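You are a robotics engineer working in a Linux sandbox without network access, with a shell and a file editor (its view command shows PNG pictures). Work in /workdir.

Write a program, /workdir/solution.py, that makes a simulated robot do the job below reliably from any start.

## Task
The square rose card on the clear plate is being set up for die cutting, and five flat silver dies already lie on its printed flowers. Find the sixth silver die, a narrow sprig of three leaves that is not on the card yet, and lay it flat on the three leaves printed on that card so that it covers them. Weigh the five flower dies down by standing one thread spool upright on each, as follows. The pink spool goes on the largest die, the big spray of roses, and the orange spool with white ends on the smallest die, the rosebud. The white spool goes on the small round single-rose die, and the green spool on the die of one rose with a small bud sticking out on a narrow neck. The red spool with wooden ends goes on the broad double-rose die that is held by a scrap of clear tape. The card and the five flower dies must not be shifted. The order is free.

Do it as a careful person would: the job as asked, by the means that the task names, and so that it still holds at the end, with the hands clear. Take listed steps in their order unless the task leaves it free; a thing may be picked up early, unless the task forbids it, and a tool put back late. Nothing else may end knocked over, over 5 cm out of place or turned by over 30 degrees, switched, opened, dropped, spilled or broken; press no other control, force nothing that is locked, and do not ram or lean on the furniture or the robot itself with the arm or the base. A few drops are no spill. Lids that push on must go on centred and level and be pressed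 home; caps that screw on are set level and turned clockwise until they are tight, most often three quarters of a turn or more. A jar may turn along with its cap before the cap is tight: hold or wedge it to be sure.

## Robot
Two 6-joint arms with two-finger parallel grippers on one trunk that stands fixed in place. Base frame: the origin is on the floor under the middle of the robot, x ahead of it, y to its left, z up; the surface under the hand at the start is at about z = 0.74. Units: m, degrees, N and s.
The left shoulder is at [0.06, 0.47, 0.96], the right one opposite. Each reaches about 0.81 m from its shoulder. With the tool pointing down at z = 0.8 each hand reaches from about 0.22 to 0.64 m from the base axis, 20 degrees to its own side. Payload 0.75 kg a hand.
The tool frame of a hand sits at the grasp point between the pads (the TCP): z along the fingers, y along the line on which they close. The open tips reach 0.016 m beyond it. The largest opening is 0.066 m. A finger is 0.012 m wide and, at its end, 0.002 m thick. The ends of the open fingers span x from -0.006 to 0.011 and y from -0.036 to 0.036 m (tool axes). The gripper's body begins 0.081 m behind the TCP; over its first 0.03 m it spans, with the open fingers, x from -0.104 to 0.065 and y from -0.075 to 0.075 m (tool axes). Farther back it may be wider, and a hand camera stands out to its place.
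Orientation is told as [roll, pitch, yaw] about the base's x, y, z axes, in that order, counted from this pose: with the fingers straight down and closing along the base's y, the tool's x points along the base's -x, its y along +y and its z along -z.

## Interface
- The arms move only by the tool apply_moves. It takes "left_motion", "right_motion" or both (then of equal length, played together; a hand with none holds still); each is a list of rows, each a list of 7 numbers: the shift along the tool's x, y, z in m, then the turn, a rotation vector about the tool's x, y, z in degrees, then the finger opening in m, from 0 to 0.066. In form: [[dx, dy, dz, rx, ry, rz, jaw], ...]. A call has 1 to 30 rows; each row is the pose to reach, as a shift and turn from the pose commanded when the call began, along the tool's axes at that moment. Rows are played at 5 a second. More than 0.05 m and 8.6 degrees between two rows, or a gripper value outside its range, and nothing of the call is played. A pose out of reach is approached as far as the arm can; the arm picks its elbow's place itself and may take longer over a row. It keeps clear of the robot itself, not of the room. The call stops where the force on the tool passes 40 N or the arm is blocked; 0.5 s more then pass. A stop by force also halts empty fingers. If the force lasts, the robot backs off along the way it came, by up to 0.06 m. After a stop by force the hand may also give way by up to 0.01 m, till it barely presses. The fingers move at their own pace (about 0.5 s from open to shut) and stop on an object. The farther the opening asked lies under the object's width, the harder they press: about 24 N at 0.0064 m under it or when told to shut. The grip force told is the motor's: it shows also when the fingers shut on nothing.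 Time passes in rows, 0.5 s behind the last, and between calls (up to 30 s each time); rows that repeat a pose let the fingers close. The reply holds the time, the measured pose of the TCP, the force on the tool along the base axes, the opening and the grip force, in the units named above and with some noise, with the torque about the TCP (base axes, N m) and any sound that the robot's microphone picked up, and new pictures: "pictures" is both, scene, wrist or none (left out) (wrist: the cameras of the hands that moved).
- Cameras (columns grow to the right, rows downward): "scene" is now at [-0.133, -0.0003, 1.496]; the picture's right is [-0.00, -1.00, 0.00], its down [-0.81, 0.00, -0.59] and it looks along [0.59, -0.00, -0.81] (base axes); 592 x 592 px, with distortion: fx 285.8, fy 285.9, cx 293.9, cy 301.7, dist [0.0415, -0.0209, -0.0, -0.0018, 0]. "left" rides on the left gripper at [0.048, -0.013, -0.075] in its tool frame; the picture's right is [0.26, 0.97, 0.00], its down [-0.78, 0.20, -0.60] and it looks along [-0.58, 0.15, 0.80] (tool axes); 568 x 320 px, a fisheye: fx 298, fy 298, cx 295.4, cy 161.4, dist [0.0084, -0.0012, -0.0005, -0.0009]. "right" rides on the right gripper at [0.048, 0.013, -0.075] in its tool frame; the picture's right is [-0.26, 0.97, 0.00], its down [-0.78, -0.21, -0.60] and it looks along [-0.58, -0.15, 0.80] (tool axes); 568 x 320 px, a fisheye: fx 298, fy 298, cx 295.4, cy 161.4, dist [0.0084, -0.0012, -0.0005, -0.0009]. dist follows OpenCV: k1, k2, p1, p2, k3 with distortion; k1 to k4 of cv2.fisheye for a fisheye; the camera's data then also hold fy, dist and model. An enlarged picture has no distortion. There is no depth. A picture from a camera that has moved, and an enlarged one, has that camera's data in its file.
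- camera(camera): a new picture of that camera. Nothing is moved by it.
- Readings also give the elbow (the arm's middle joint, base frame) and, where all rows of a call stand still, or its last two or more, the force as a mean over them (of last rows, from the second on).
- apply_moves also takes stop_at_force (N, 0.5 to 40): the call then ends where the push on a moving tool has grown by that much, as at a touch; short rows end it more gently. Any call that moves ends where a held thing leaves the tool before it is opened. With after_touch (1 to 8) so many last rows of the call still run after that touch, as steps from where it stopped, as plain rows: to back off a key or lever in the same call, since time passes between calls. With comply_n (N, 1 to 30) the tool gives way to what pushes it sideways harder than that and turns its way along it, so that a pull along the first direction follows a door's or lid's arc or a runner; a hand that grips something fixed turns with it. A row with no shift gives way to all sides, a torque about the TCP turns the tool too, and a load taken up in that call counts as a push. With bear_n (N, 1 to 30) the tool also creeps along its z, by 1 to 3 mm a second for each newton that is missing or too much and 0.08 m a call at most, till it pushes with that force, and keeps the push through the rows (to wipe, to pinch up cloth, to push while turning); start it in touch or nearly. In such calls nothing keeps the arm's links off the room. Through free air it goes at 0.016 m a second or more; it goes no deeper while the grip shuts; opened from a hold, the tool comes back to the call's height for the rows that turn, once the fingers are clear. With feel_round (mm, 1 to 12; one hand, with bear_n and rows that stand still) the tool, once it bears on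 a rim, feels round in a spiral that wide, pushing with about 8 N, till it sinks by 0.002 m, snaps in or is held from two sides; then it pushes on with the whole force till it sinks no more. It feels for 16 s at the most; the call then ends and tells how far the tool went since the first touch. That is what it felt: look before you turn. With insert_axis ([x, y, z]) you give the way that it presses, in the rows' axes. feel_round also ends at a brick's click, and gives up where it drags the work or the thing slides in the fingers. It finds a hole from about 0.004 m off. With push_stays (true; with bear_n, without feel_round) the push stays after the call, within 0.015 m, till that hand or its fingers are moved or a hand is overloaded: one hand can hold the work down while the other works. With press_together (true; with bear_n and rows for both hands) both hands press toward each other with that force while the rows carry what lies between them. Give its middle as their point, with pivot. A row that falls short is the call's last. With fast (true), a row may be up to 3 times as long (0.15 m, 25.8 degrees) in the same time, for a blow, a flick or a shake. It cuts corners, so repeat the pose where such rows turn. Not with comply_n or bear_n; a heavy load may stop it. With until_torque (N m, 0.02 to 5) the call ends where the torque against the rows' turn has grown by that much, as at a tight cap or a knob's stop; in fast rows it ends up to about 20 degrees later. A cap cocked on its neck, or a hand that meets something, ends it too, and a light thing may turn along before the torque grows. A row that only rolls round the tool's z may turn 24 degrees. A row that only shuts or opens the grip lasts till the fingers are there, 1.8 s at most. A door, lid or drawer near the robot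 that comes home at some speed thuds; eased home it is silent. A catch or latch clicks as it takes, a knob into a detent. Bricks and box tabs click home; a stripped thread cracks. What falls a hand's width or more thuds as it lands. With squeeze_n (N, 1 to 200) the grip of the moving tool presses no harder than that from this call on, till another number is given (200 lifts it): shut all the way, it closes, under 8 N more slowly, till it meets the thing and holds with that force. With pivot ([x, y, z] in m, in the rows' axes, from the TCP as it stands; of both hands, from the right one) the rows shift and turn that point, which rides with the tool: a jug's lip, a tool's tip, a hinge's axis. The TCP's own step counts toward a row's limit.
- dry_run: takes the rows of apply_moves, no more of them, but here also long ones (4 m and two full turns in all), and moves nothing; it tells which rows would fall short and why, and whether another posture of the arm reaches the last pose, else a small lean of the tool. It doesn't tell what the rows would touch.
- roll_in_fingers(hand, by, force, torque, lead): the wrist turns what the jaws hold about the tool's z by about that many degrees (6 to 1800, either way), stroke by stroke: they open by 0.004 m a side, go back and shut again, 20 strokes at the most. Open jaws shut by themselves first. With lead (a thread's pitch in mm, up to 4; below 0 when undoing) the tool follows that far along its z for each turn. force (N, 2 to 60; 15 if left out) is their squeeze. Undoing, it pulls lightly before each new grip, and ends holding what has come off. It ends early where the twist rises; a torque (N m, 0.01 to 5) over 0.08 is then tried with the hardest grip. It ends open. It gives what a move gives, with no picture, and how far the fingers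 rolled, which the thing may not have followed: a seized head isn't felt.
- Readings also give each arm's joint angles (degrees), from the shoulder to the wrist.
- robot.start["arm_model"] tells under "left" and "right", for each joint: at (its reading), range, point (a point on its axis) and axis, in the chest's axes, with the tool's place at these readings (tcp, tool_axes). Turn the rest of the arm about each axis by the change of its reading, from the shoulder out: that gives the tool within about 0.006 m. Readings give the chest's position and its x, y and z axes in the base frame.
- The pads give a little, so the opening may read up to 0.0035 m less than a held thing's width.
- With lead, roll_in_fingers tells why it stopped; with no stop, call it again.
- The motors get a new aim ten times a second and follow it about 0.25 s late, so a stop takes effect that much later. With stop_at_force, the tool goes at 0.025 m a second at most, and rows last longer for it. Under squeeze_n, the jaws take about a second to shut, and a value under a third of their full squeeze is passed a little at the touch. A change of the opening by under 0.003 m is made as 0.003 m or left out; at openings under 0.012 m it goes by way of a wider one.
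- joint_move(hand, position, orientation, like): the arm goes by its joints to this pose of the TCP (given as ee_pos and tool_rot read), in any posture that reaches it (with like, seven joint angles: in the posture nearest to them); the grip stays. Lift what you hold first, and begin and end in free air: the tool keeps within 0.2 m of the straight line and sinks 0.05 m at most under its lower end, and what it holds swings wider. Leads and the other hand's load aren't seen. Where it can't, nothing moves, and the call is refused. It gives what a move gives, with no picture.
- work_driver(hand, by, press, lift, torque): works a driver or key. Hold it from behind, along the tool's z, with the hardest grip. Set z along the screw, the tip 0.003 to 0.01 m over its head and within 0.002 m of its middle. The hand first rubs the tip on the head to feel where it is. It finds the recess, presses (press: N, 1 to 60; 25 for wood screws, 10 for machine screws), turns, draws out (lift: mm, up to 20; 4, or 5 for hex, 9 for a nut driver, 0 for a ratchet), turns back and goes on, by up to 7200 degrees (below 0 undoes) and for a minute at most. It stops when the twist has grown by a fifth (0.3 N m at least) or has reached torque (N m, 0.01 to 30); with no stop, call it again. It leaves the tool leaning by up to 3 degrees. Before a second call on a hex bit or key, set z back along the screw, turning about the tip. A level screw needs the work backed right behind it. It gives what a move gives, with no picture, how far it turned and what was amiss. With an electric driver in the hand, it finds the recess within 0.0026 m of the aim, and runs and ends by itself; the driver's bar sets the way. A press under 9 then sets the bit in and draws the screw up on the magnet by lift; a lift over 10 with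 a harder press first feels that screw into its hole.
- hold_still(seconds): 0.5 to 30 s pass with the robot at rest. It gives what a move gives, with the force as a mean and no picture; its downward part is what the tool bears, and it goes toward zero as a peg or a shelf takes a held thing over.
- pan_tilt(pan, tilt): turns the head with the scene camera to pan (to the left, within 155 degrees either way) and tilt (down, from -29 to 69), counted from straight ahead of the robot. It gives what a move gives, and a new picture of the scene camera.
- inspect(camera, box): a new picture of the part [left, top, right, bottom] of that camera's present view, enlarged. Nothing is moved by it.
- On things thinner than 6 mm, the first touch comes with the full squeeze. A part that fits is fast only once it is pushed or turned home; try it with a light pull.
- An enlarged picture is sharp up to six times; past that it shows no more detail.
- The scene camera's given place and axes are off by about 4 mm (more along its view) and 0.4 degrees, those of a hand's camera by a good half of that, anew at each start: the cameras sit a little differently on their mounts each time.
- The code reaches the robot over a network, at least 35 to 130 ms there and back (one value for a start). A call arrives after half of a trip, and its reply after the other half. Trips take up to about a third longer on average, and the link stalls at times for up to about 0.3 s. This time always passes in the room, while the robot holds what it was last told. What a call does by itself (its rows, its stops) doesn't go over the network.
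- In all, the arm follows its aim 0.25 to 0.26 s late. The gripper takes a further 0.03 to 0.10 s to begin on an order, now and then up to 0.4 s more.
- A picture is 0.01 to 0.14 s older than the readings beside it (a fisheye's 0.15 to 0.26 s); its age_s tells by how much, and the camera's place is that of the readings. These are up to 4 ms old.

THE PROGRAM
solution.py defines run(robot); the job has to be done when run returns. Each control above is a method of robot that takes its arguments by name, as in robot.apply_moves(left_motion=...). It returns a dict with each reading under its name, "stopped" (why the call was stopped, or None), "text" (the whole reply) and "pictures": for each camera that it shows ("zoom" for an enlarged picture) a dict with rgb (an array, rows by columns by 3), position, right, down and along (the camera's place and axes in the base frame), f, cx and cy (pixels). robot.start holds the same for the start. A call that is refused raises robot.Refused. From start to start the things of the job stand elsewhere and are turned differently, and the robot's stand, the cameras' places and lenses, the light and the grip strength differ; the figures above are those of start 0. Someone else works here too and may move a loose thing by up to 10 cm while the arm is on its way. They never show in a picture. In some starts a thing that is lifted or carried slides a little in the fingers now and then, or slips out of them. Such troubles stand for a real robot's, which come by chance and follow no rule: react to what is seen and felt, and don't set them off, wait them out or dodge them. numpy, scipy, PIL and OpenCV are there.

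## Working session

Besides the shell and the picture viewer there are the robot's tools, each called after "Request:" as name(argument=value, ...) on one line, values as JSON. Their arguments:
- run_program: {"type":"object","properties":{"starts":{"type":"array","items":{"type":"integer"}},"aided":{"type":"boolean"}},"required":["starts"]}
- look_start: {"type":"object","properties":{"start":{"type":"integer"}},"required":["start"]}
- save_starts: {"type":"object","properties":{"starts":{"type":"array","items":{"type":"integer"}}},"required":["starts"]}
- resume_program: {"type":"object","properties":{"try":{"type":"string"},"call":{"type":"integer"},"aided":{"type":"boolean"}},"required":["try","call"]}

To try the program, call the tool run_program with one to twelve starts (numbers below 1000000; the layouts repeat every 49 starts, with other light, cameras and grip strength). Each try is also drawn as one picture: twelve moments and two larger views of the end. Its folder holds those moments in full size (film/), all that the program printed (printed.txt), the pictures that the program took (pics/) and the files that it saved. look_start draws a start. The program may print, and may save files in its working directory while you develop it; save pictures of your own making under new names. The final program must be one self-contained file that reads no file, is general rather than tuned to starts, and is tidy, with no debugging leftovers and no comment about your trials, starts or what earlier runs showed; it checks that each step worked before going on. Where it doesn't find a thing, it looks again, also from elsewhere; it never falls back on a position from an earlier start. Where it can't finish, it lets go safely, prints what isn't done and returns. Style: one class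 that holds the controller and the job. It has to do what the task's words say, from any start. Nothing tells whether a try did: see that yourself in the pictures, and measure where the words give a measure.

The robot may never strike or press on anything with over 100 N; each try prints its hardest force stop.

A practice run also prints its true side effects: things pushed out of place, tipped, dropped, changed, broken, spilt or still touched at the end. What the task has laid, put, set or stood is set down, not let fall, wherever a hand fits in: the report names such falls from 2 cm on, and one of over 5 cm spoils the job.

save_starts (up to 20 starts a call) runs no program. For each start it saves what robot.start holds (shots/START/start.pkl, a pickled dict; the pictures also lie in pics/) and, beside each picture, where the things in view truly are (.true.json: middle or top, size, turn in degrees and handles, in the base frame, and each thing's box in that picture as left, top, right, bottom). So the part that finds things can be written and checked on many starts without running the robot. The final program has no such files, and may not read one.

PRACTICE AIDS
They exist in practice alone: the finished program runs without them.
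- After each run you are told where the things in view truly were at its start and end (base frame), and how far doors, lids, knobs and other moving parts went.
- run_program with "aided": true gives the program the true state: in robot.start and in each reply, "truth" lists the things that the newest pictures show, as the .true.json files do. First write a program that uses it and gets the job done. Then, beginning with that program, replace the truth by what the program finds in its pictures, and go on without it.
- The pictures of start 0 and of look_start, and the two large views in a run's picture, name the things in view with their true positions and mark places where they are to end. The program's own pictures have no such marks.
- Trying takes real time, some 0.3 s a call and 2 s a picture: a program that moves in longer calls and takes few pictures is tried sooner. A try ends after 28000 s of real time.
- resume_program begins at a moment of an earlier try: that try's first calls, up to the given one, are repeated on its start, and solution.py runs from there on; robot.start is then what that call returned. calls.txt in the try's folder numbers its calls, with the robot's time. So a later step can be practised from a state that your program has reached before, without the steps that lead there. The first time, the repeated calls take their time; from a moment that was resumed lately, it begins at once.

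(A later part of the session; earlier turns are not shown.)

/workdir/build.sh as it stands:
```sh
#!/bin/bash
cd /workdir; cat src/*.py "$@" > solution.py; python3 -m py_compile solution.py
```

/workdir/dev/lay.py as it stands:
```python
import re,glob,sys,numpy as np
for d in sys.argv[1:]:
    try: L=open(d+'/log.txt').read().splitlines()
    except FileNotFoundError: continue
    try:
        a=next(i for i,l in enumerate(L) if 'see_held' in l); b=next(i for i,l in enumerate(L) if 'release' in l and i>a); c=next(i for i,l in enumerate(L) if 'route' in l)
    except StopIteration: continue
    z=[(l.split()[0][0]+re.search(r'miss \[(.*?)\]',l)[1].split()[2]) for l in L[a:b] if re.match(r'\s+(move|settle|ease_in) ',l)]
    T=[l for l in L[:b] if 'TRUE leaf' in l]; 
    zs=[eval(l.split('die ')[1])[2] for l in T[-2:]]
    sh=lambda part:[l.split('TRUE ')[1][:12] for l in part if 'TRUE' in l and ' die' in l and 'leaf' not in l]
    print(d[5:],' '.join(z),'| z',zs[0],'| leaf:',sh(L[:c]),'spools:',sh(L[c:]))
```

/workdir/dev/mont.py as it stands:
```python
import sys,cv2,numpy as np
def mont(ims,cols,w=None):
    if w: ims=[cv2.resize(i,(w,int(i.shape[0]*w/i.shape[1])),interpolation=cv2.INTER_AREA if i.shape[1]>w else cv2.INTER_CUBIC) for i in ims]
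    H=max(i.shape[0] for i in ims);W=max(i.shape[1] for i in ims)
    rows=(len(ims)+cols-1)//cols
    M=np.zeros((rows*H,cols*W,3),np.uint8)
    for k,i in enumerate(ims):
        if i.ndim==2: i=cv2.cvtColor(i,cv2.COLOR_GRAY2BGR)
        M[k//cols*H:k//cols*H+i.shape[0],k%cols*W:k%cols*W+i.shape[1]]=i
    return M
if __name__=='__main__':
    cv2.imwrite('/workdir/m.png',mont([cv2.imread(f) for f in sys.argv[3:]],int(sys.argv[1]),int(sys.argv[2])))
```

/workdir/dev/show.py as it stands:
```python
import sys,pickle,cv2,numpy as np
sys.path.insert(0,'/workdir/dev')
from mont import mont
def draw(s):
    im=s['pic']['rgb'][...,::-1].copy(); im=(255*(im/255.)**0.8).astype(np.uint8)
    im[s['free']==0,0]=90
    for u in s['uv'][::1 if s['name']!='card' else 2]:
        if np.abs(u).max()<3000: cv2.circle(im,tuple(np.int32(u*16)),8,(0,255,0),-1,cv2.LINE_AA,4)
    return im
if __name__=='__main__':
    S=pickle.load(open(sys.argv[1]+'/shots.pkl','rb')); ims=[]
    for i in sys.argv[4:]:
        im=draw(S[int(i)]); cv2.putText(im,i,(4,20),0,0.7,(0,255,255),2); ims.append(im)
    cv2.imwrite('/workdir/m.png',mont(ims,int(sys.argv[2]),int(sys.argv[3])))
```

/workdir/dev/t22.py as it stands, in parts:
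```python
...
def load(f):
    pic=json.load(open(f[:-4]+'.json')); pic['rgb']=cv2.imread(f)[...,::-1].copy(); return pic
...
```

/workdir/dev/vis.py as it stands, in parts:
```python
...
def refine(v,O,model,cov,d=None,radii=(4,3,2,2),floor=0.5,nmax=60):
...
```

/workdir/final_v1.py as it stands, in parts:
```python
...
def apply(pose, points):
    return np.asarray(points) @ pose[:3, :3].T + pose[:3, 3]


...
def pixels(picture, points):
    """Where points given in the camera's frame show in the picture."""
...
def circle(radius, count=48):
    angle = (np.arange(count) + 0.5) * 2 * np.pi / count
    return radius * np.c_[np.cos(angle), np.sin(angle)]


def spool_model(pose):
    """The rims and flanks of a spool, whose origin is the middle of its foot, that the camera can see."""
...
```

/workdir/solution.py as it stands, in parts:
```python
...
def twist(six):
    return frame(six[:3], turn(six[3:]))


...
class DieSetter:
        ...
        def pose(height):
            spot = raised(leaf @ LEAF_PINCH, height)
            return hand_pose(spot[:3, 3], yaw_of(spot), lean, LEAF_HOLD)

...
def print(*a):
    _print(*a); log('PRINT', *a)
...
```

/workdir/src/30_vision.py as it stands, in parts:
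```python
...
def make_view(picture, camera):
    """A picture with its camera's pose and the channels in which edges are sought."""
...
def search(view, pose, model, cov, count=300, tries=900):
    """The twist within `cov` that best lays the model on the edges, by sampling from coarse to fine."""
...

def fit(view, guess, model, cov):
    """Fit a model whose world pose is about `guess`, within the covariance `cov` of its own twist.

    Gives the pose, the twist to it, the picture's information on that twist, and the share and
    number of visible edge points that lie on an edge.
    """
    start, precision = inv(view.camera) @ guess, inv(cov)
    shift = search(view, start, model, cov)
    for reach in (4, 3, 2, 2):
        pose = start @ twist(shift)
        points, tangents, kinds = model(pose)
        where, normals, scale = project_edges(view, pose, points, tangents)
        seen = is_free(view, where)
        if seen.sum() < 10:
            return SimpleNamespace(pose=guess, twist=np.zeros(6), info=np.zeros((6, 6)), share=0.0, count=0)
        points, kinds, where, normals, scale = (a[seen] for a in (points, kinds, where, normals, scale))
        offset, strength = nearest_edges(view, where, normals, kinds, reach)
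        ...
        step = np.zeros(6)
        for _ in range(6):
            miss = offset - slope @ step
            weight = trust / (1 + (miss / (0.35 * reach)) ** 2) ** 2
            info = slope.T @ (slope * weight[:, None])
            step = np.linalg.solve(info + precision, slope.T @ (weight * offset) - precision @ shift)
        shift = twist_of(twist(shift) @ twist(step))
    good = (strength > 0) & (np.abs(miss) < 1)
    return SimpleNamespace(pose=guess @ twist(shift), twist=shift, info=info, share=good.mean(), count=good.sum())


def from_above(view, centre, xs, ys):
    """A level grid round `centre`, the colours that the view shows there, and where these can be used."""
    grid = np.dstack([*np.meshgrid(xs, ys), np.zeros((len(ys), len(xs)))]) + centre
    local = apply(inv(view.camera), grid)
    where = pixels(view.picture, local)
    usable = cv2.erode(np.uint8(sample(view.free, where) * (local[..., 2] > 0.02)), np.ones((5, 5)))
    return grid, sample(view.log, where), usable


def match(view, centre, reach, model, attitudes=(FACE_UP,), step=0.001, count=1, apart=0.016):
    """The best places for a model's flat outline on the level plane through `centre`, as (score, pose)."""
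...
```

```bash
cd /workdir && python3 dev/lay.py runs/071_* | cut -c1-190; cat runs/071_*/log.txt | grep FLY | awk '{print $NF}' | sort -n | tail -8 | tr '\n' ' '; grep -c RESET runs/071_*/log.txt; cat runs/071_*/log.txt | grep -o "elbow [0-9]*" | awk '{print $2}' | sort -n | head -8 | tr '\n' ' '
```

```text
071_start240 m-0.5 m-0. e-0.3 s3.4 s-0.2 | z 0.757 | leaf: [] spools: []
071_start253 m4.8 m-0.8 e-0.4 s-0.5 | z 0.757 | leaf: [] spools: ['single rose ']
071_start260 m-0.9 m0.3 e0.2 s0.5 | z 0.756 | leaf: [] spools: []
071_start270 m-0.7 m-0.6 e-0.2 s0.4 | z 0.757 | leaf: [] spools: ['rosebud die ']
071_start275 m-0.4 m-1.6 e-0.5 s-0.6 | z 0.759 | leaf: [] spools: ['rosebud die ']
071_start280 m-0.3 m-0.7 e-0.2 s0.1 s0.7 | z 0.757 | leaf: [] spools: []
4.4 4.6 4.7 5.0 5.1 5.2 5.2 5.6 runs/071_start240/log.txt:2
runs/071_start253/log.txt:3
runs/071_start260/log.txt:2
runs/071_start270/log.txt:2
runs/071_start275/log.txt:2
runs/071_start280/log.txt:2
43 45 45 47 48 49 49 50 
```

```bash
cd /workdir && for s in 270 260; do grep -B3 "does not see the load" runs/071_start$s/log.txt | grep "#" | cut -c1-120; grep route runs/071_start$s/log.txt | cut -c1-70; done; grep -B4 -A1 "cannot stand" runs/071_start253/log.txt | cut -c1-130; grep route runs/071_start253/log.txt | cut -c1-70; python3 dev/show.py runs/071_start270 4 400 $(grep -B3 "does not see the load" runs/071_start270/log.txt | grep -o "#[0-9]*" | tr -d '#' | awk 'NR%2==0' | head -4)
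```

```text
   #102 spool 0.40 n60 d [ 0.  -0.4  3.3] [-2.   1.4  0. ] at [380.5  76.1 756.6] yaw 9.5 tilt 2.7
   #103 spool 0.44 n70 d [ 1.2 -0.2  3.8] [-6.8 11.   0. ] at [381.7  76.5 757. ] yaw 8.8 tilt 13.3
   #112 spool 0.40 n61 d [-0.2 -0.4  2.6] [-1.   3.4  0. ] at [380.5  78.8 755.2] yaw 9.7 tilt 3.8
   #113 spool 0.40 n61 d [-4.7 -1.8  4.2] [-3.7 12.6 -0. ] at [376.4  76.6 756.8] yaw 9.3 tilt 13.4
   #122 spool 0.37 n54 d [-1.3 -0.5  3.2] [-1.1  1.5  0. ] at [380.2  77.8 755.1] yaw 9.5 tilt 2.1
   #123 spool 0.42 n64 d [-6.7 -2.1  5.2] [-4.5 12.6 -0. ] at [375.1  75.3 757.1] yaw 9.0 tilt 13.7
   #132 spool 0.33 n53 d [0.6 0.2 2.9] [-0.4  0.5  0. ] at [381.6  78.4 755. ] yaw 9.8 tilt 0.9
   #133 spool 0.42 n67 d [ 0.  -1.3  4.2] [-6.9 10.9  0. ] at [381.3  76.8 756.3] yaw 9.1 tilt 13.1
route c61 t76 white left cost 1.3 [ 14.  -19.7] [366.8  18.5 740.3]
route c93 t118 white right cost 3.9 [30.  88.4] [587.3 -63.1 746.5]
route c118 t152 red left cost 9.4 [38.   9.4] [576.3  -6.8 746.5]
route c133 t180 red left cost 9.4 [38.   9.6] [576.3  -6.8 746.5]
route c148 t208 red left cost 9.4 [38.   9.6] [576.3  -6.8 746.5]
route c163 t236 red left cost 9.4 [38.   9.6] [576.3  -6.8 746.5]
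route c178 t264 red left cost 9.4 [38.   9.6] [576.3  -6.8 746.5]
route c202 t299 orange right cost 1.6 [14.  49.1] [538.5 -93.8 746.5]
route c227 t330 pink left cost 6.0 [ 30.  -92.9] [514.8 -26.7 746.5]
route c250 t362 green right cost 1.3 [14.  33.1] [489.9 -91.  746.5]
   #106 spool 0.42 n62 d [0.8 1.6 2. ] [-0.3  2.8  0. ] at [369.2  71.1 754.7] yaw 7.9 tilt 3.0
   #107 spool 0.36 n56 d [-1.   1.4  2.3] [-1.6  6.9 -0. ] at [367.4  70.7 755. ] yaw 7.8 tilt 7.2
route c65 t83 white left cost 0.7 [ 14.  -36.6] [369.7  -2.7 740.3]
route c99 t128 white right cost 4.6 [30.  86.9] [591.5 -62.7 746.5]
route c125 t164 red left cost 9.9 [38.   7.8] [580.1  -6.6 746.5]
route c142 t194 red left cost 9.9 [38.   7.8] [580.1  -6.6 746.5]
route c149 t208 red right cost 10.2 [38.  60.5] [580.1  -6.6 746.5]
route c175 t247 orange right cost 1.1 [18.  53.9] [542.9 -93.8 746.5]
route c200 t279 pink left cost 0.7 [ 10.  -39.4] [371.1  37.2 740.3]
route c223 t313 pink right cost 2.2 [22. 59.] [518.7 -26.9 746.5]
route c247 t345 green right cost 1.6 [10.  38.6] [494.2 -91.3 746.5]
  move c83 t111 l to [430.8 300.6 793.7] miss [-0.3 -0.9  2.3] h-105 l34
   #71 spool 0.53 n73 d [2.  1.6 0. ] [ 1.1 -6.5 -0. ] at [430.  294.9 755.6] yaw -105.3 tilt 6.3
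   #72 spool 0.55 n76 d [ 2.5  1.9 -0.1] [ 1.4 -6.6  0. ] at [430.1 294.4 755.5] yaw -105.4 tilt 6.5
  see_held c84 t111 [14.4  0.6 33.5] [-26.5  -1.  -50.8] 0.0238
PRINT the left hand cannot stand the spool upright as it lies in the fingers
      TRUE thread spool (0.426, 0.296, 0.781, -142.0, 0)
route c65 t83 white left cost 8.4 [  34.  -105.2] [594.3  36.8 746.5]
route c92 t126 white left cost 8.4 [  34.  -105.2] [594.3  36.8 746.5]
route c117 t162 red left cost 3.6 [ 22.  -88.5] [583.2  93.  746.5]
route c142 t196 orange right cost 5.4 [30.  50.3] [545.6   5.9 746.5]
route c169 t230 pink left cost 3.0 [ 14.  -70.1] [521.7  73.  746.5]
route c176 t240 pink left cost 2.5 [ 14.  -68.4] [521.7  73.  746.5]
route c203 t274 green left cost 2.4 [ 22.  -59.3] [496.9   8.7 746.5]
```

View /workdir/m.png

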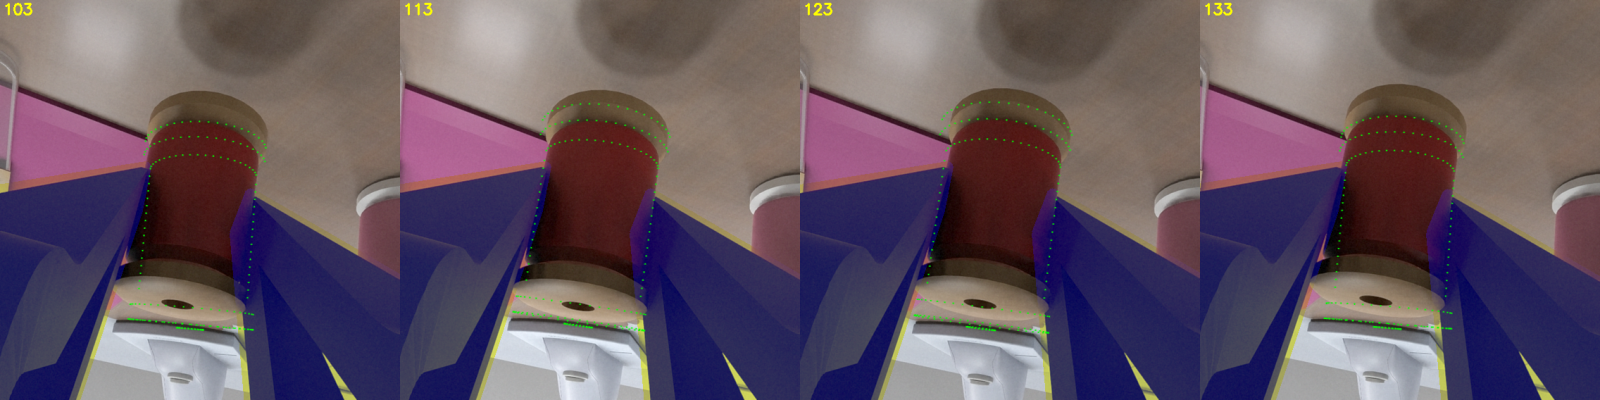

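```bash
cd /workdir && grep "#99 \|#100 \|#101 \|#14[0-9] " runs/071_start270/log.txt | cut -c1-120 | head -9; cat > dev/t24.py <<'EOF'
import sys, pickle, importlib.util, numpy as np, cv2
spec = importlib.util.spec_from_file_location('S', 'final_v1.py'); S = importlib.util.module_from_spec(spec); spec.loader.exec_module(S)
SH = pickle.load(open('runs/071_start270/shots.pkl', 'rb')); out = []
for i in (100, 101, 102):
    s = SH[i]; im = s['pic']['rgb'].copy(); k = 3 if im.shape[1] == 568 else 480 / im.shape[0]
    im = cv2.resize(im, None, fx=k, fy=k, interpolation=cv2.INTER_CUBIC); im = np.uint8(255 * (im / 255.) ** 0.7)
    for P, c in ((s['guess'], (0, 255, 255)), (s['pose'], (0, 255, 0))):
        O = S.inv(s['camera']) @ P; uv = (S.pixels(s['pic'], S.apply(O, S.spool_model(O)[0])) + 0.5) * k - 0.5
        for u in uv: cv2.circle(im, tuple(map(int, u)), 1, c, -1)
    c = np.clip(uv.mean(0).astype(int) - 240, 0, np.array(im.shape[1::-1]) - 480); out.append(im[c[1]:c[1] + 480, c[0]:c[0] + 480])
cv2.imwrite('m.png', np.hstack(out)[..., ::-1])
EOF
python3 dev/t24.py
```

```text
   #99 spool 0.90 n152 d [-0.8 -1.2 -6.4] [ 0.1 -0.2 -0. ] at [381.   77.5 733.9] yaw -0.0 tilt 0.2
   #100 spool 0.90 n171 d [-0.  -0.4  1. ] [ 0.3 -0.3 -0. ] at [381.   77.1 734.9] yaw -0.0 tilt 0.4
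   #101 spool 0.83 n156 d [ 0.2 -0.2  0.2] [ 0.4 -0.9 -0. ] at [381.2  76.9 735. ] yaw -0.0 tilt 1.0
   #140 spool 0.94 n178 d [ 0.1 -0.3  1.1] [ 0.1 -0.3 -0. ] at [381.   79.4 734.4] yaw -0.0 tilt 0.3
   #141 spool 0.82 n154 d [ 0.1 -0.1  0.5] [ 0.4 -1.  -0. ] at [381.1  79.2 734.9] yaw -0.0 tilt 1.0
   #142 spool 0.65 n91 d [ 0.6 -0.6  0. ] [-0.  -0.1 -0. ] at [380.7  78.5 752.5] yaw 9.7 tilt 0.1
   #143 spool 0.38 n56 d [-4.1 -2.4  3.6] [-4.1  2.5  0. ] at [376.4  76.  756.1] yaw 9.6 tilt 4.9
   #144 spool 0.63 n88 d [-0.4  0.1  0.4] [ 0.4 -1.  -0. ] at [569.8   0.1 765.1] yaw -42.6 tilt 1.1
   #145 spool 0.63 n88 d [-0.4  0.1  0.4] [ 0.4 -1.  -0. ] at [569.8   0.1 765.1] yaw -42.6 tilt 1.1
```

View /workdir/m.png

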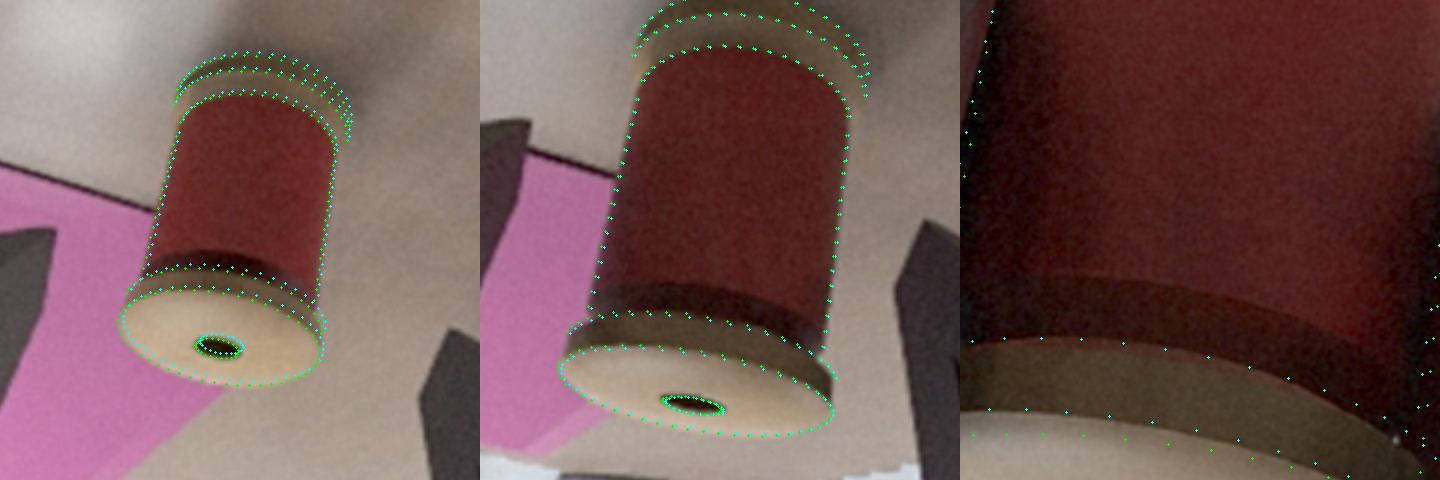

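```bash
cd /workdir && python3 - <<'EOF'
def sub(p, a, b):
    s=open(p).read(); assert s.count(a)==1, (p,a); open(p,'w').write(s.replace(a,b))
sub('src/30_vision.py','''def fit(view, guess, model, cov):
    """Fit a model whose world pose is about `guess`, within the covariance `cov` of its own twist.

    Gives the pose, the twist to it, the picture's information on that twist, and the share and
    number of visible edge points that lie on an edge.
    """
    start, precision = inv(view.camera) @ guess, inv(cov)
    shift = search(view, start, model, cov)
''','''def refine(view, guess, model, cov, shift):
    """Draw a model that lies by the twist `shift` off its guessed pose onto the nearest edges."""
    start, precision = inv(view.camera) @ guess, inv(cov)
''')
sub('src/30_vision.py','''share=good.mean(), count=good.sum())

''','''share=good.mean(), count=good.sum())


def fit(view, guess, model, cov):
    """Fit a model whose world pose is about `guess`, within the covariance `cov` of its own twist.

    Gives the pose, the twist to it, the picture's information on that twist, and the share and
    number of visible edge points that lie on an edge.
    """
    shifts = search(view, inv(view.camera) @ guess, model, cov), np.zeros(6)
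    return max((refine(view, guess, model, cov, shift) for shift in shifts), key=lambda found: found.count)

''')
EOF
./build.sh; cp solution.py cur.py; cat > dev/t25.py <<'EOF'
import sys, pickle, importlib.util, numpy as np, collections
np.set_printoptions(precision=1, suppress=True)
spec = importlib.util.spec_from_file_location('S', 'cur.py'); S = importlib.util.module_from_spec(spec); spec.loader.exec_module(S)
M = dict(card=S.CARD_MODEL, leaf=S.leaf_model, lid=S.LID_MODEL, spool=S.spool_model); N = collections.Counter()
for d in sys.argv[1:]:
    for i, s in enumerate(pickle.load(open(d + '/shots.pkl', 'rb'))):
        if s['name'] not in M or (s['scene'] and s['name'] == 'leaf'): continue
        v = S.make_view(s['pic'], s['camera']); v.free = s['free']
        r = S.refine(v, s['guess'], M[s['name']], s['cov'], np.zeros(6)); N[s['name']] += 1
        dd = S.norm(r.pose[:3, 3] - s['pose'][:3, 3]) * 1000
        if r.share > s['share'] and dd > 0.7 and r.share > 0.42: print(d[-3:], i, s['name'], 'scene' * s['scene'], '%.2f -> %.2f' % (s['share'], r.share), 'd %.1f' % dd, r.twist[:3] * 1000)
print(N)
EOF
(python3 dev/t25.py runs/071_start2{40,53,60} > p0.txt & python3 dev/t25.py runs/071_start2{70,75,80} > p1.txt; wait; cat p0.txt p1.txt | cut -c1-90)
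```

```text
Traceback (most recent call last):
  File "/workdir/dev/t25.py", line 11, in <module>
    if r.share > s['share'] and dd > 0.7 and r.share > 0.42: print(d[-3:], i, s['name'], 'scene' * s['scene'], '%.2f -> %.2f' % (s['share'], r.share), 'd %.1f' % dd, r.twist[:3] * 1000)
                                                                                         ~~~~~~~~^~~~~~~~~~~~
TypeError: can't multiply sequence by non-int of type 'numpy.bool'
Traceback (most recent call last):
  File "/workdir/dev/t25.py", line 11, in <module>
    if r.share > s['share'] and dd > 0.7 and r.share > 0.42: print(d[-3:], i, s['name'], 'scene' * s['scene'], '%.2f -> %.2f' % (s['share'], r.share), 'd %.1f' % dd, r.twist[:3] * 1000)
                                                                                         ~~~~~~~~^~~~~~~~~~~~
TypeError: can't multiply sequence by non-int of type 'numpy.bool'
```

```bash
cd /workdir && sed -i "s/'scene' \* s\['scene'\]/'scene' * int(s['scene'])/" dev/t25.py; (python3 dev/t25.py runs/071_start2{40,53,60} > p0.txt & python3 dev/t25.py runs/071_start2{70,75,80} > p1.txt; wait; cat p0.txt p1.txt | cut -c1-90)
```

```text
240 45 leaf  0.70 -> 0.80 d 1.8 [-0.7  0.5 -0.1]
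253 45 leaf  0.67 -> 0.73 d 2.4 [-0.7  0.3  0.4]
253 71 spool  0.53 -> 0.63 d 1.4 [ 0.7  1.2 -0. ]
253 72 spool  0.55 -> 0.63 d 1.9 [ 0.7  1.2 -0. ]
260 106 spool  0.42 -> 0.44 d 2.6 [-0.6  0.5  0.1]
260 107 spool  0.36 -> 0.62 d 2.6 [ 0.2  1.4 -0. ]
260 202 spool scene 0.31 -> 0.58 d 14.2 [-0.4 -0.4 -0.2]
Counter({'spool': 363, 'card': 50, 'leaf': 47, 'lid': 6})
270 102 spool  0.40 -> 0.71 d 3.4 [ 0.9 -0.1  0. ]
270 103 spool  0.44 -> 0.69 d 3.8 [ 0.9 -0.1  0. ]
270 112 spool  0.40 -> 0.68 d 2.5 [ 0.2 -0.4  0.1]
270 113 spool  0.40 -> 0.68 d 6.5 [ 0.2 -0.4  0.1]
270 122 spool  0.37 -> 0.68 d 3.1 [-0.5 -0.2  0.2]
270 123 spool  0.42 -> 0.67 d 8.1 [-0.5 -0.2  0.2]
270 132 spool  0.33 -> 0.63 d 3.0 [-0.  -1.1  0.3]
270 133 spool  0.42 -> 0.62 d 3.9 [-0.  -1.1  0.3]
270 143 spool  0.38 -> 0.65 d 6.1 [ 0.6 -0.6  0. ]
270 146 card  0.72 -> 0.72 d 1.8 [ 3.3  1.2 -2.2]
275 72 spool  0.36 -> 0.69 d 12.8 [-0.3 -0.3  0.5]
280 77 card  0.66 -> 0.69 d 0.9 [-1.2  2.1 -1.4]
280 79 spool  0.25 -> 0.61 d 1.3 [ 0.  -0.   0.1]
280 112 card  0.62 -> 0.63 d 2.1 [ 1.1 -0.1 -0.7]
Counter({'spool': 356, 'card': 50, 'leaf': 47, 'lid': 6})
```

```bash
cd /workdir && ./build.sh && cp solution.py final_v2.py && rm -rf src_v6 && cp -r src src_v6 && awk 'length>120{print FNR": "length}' solution.py
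```

```text
(no output)
```

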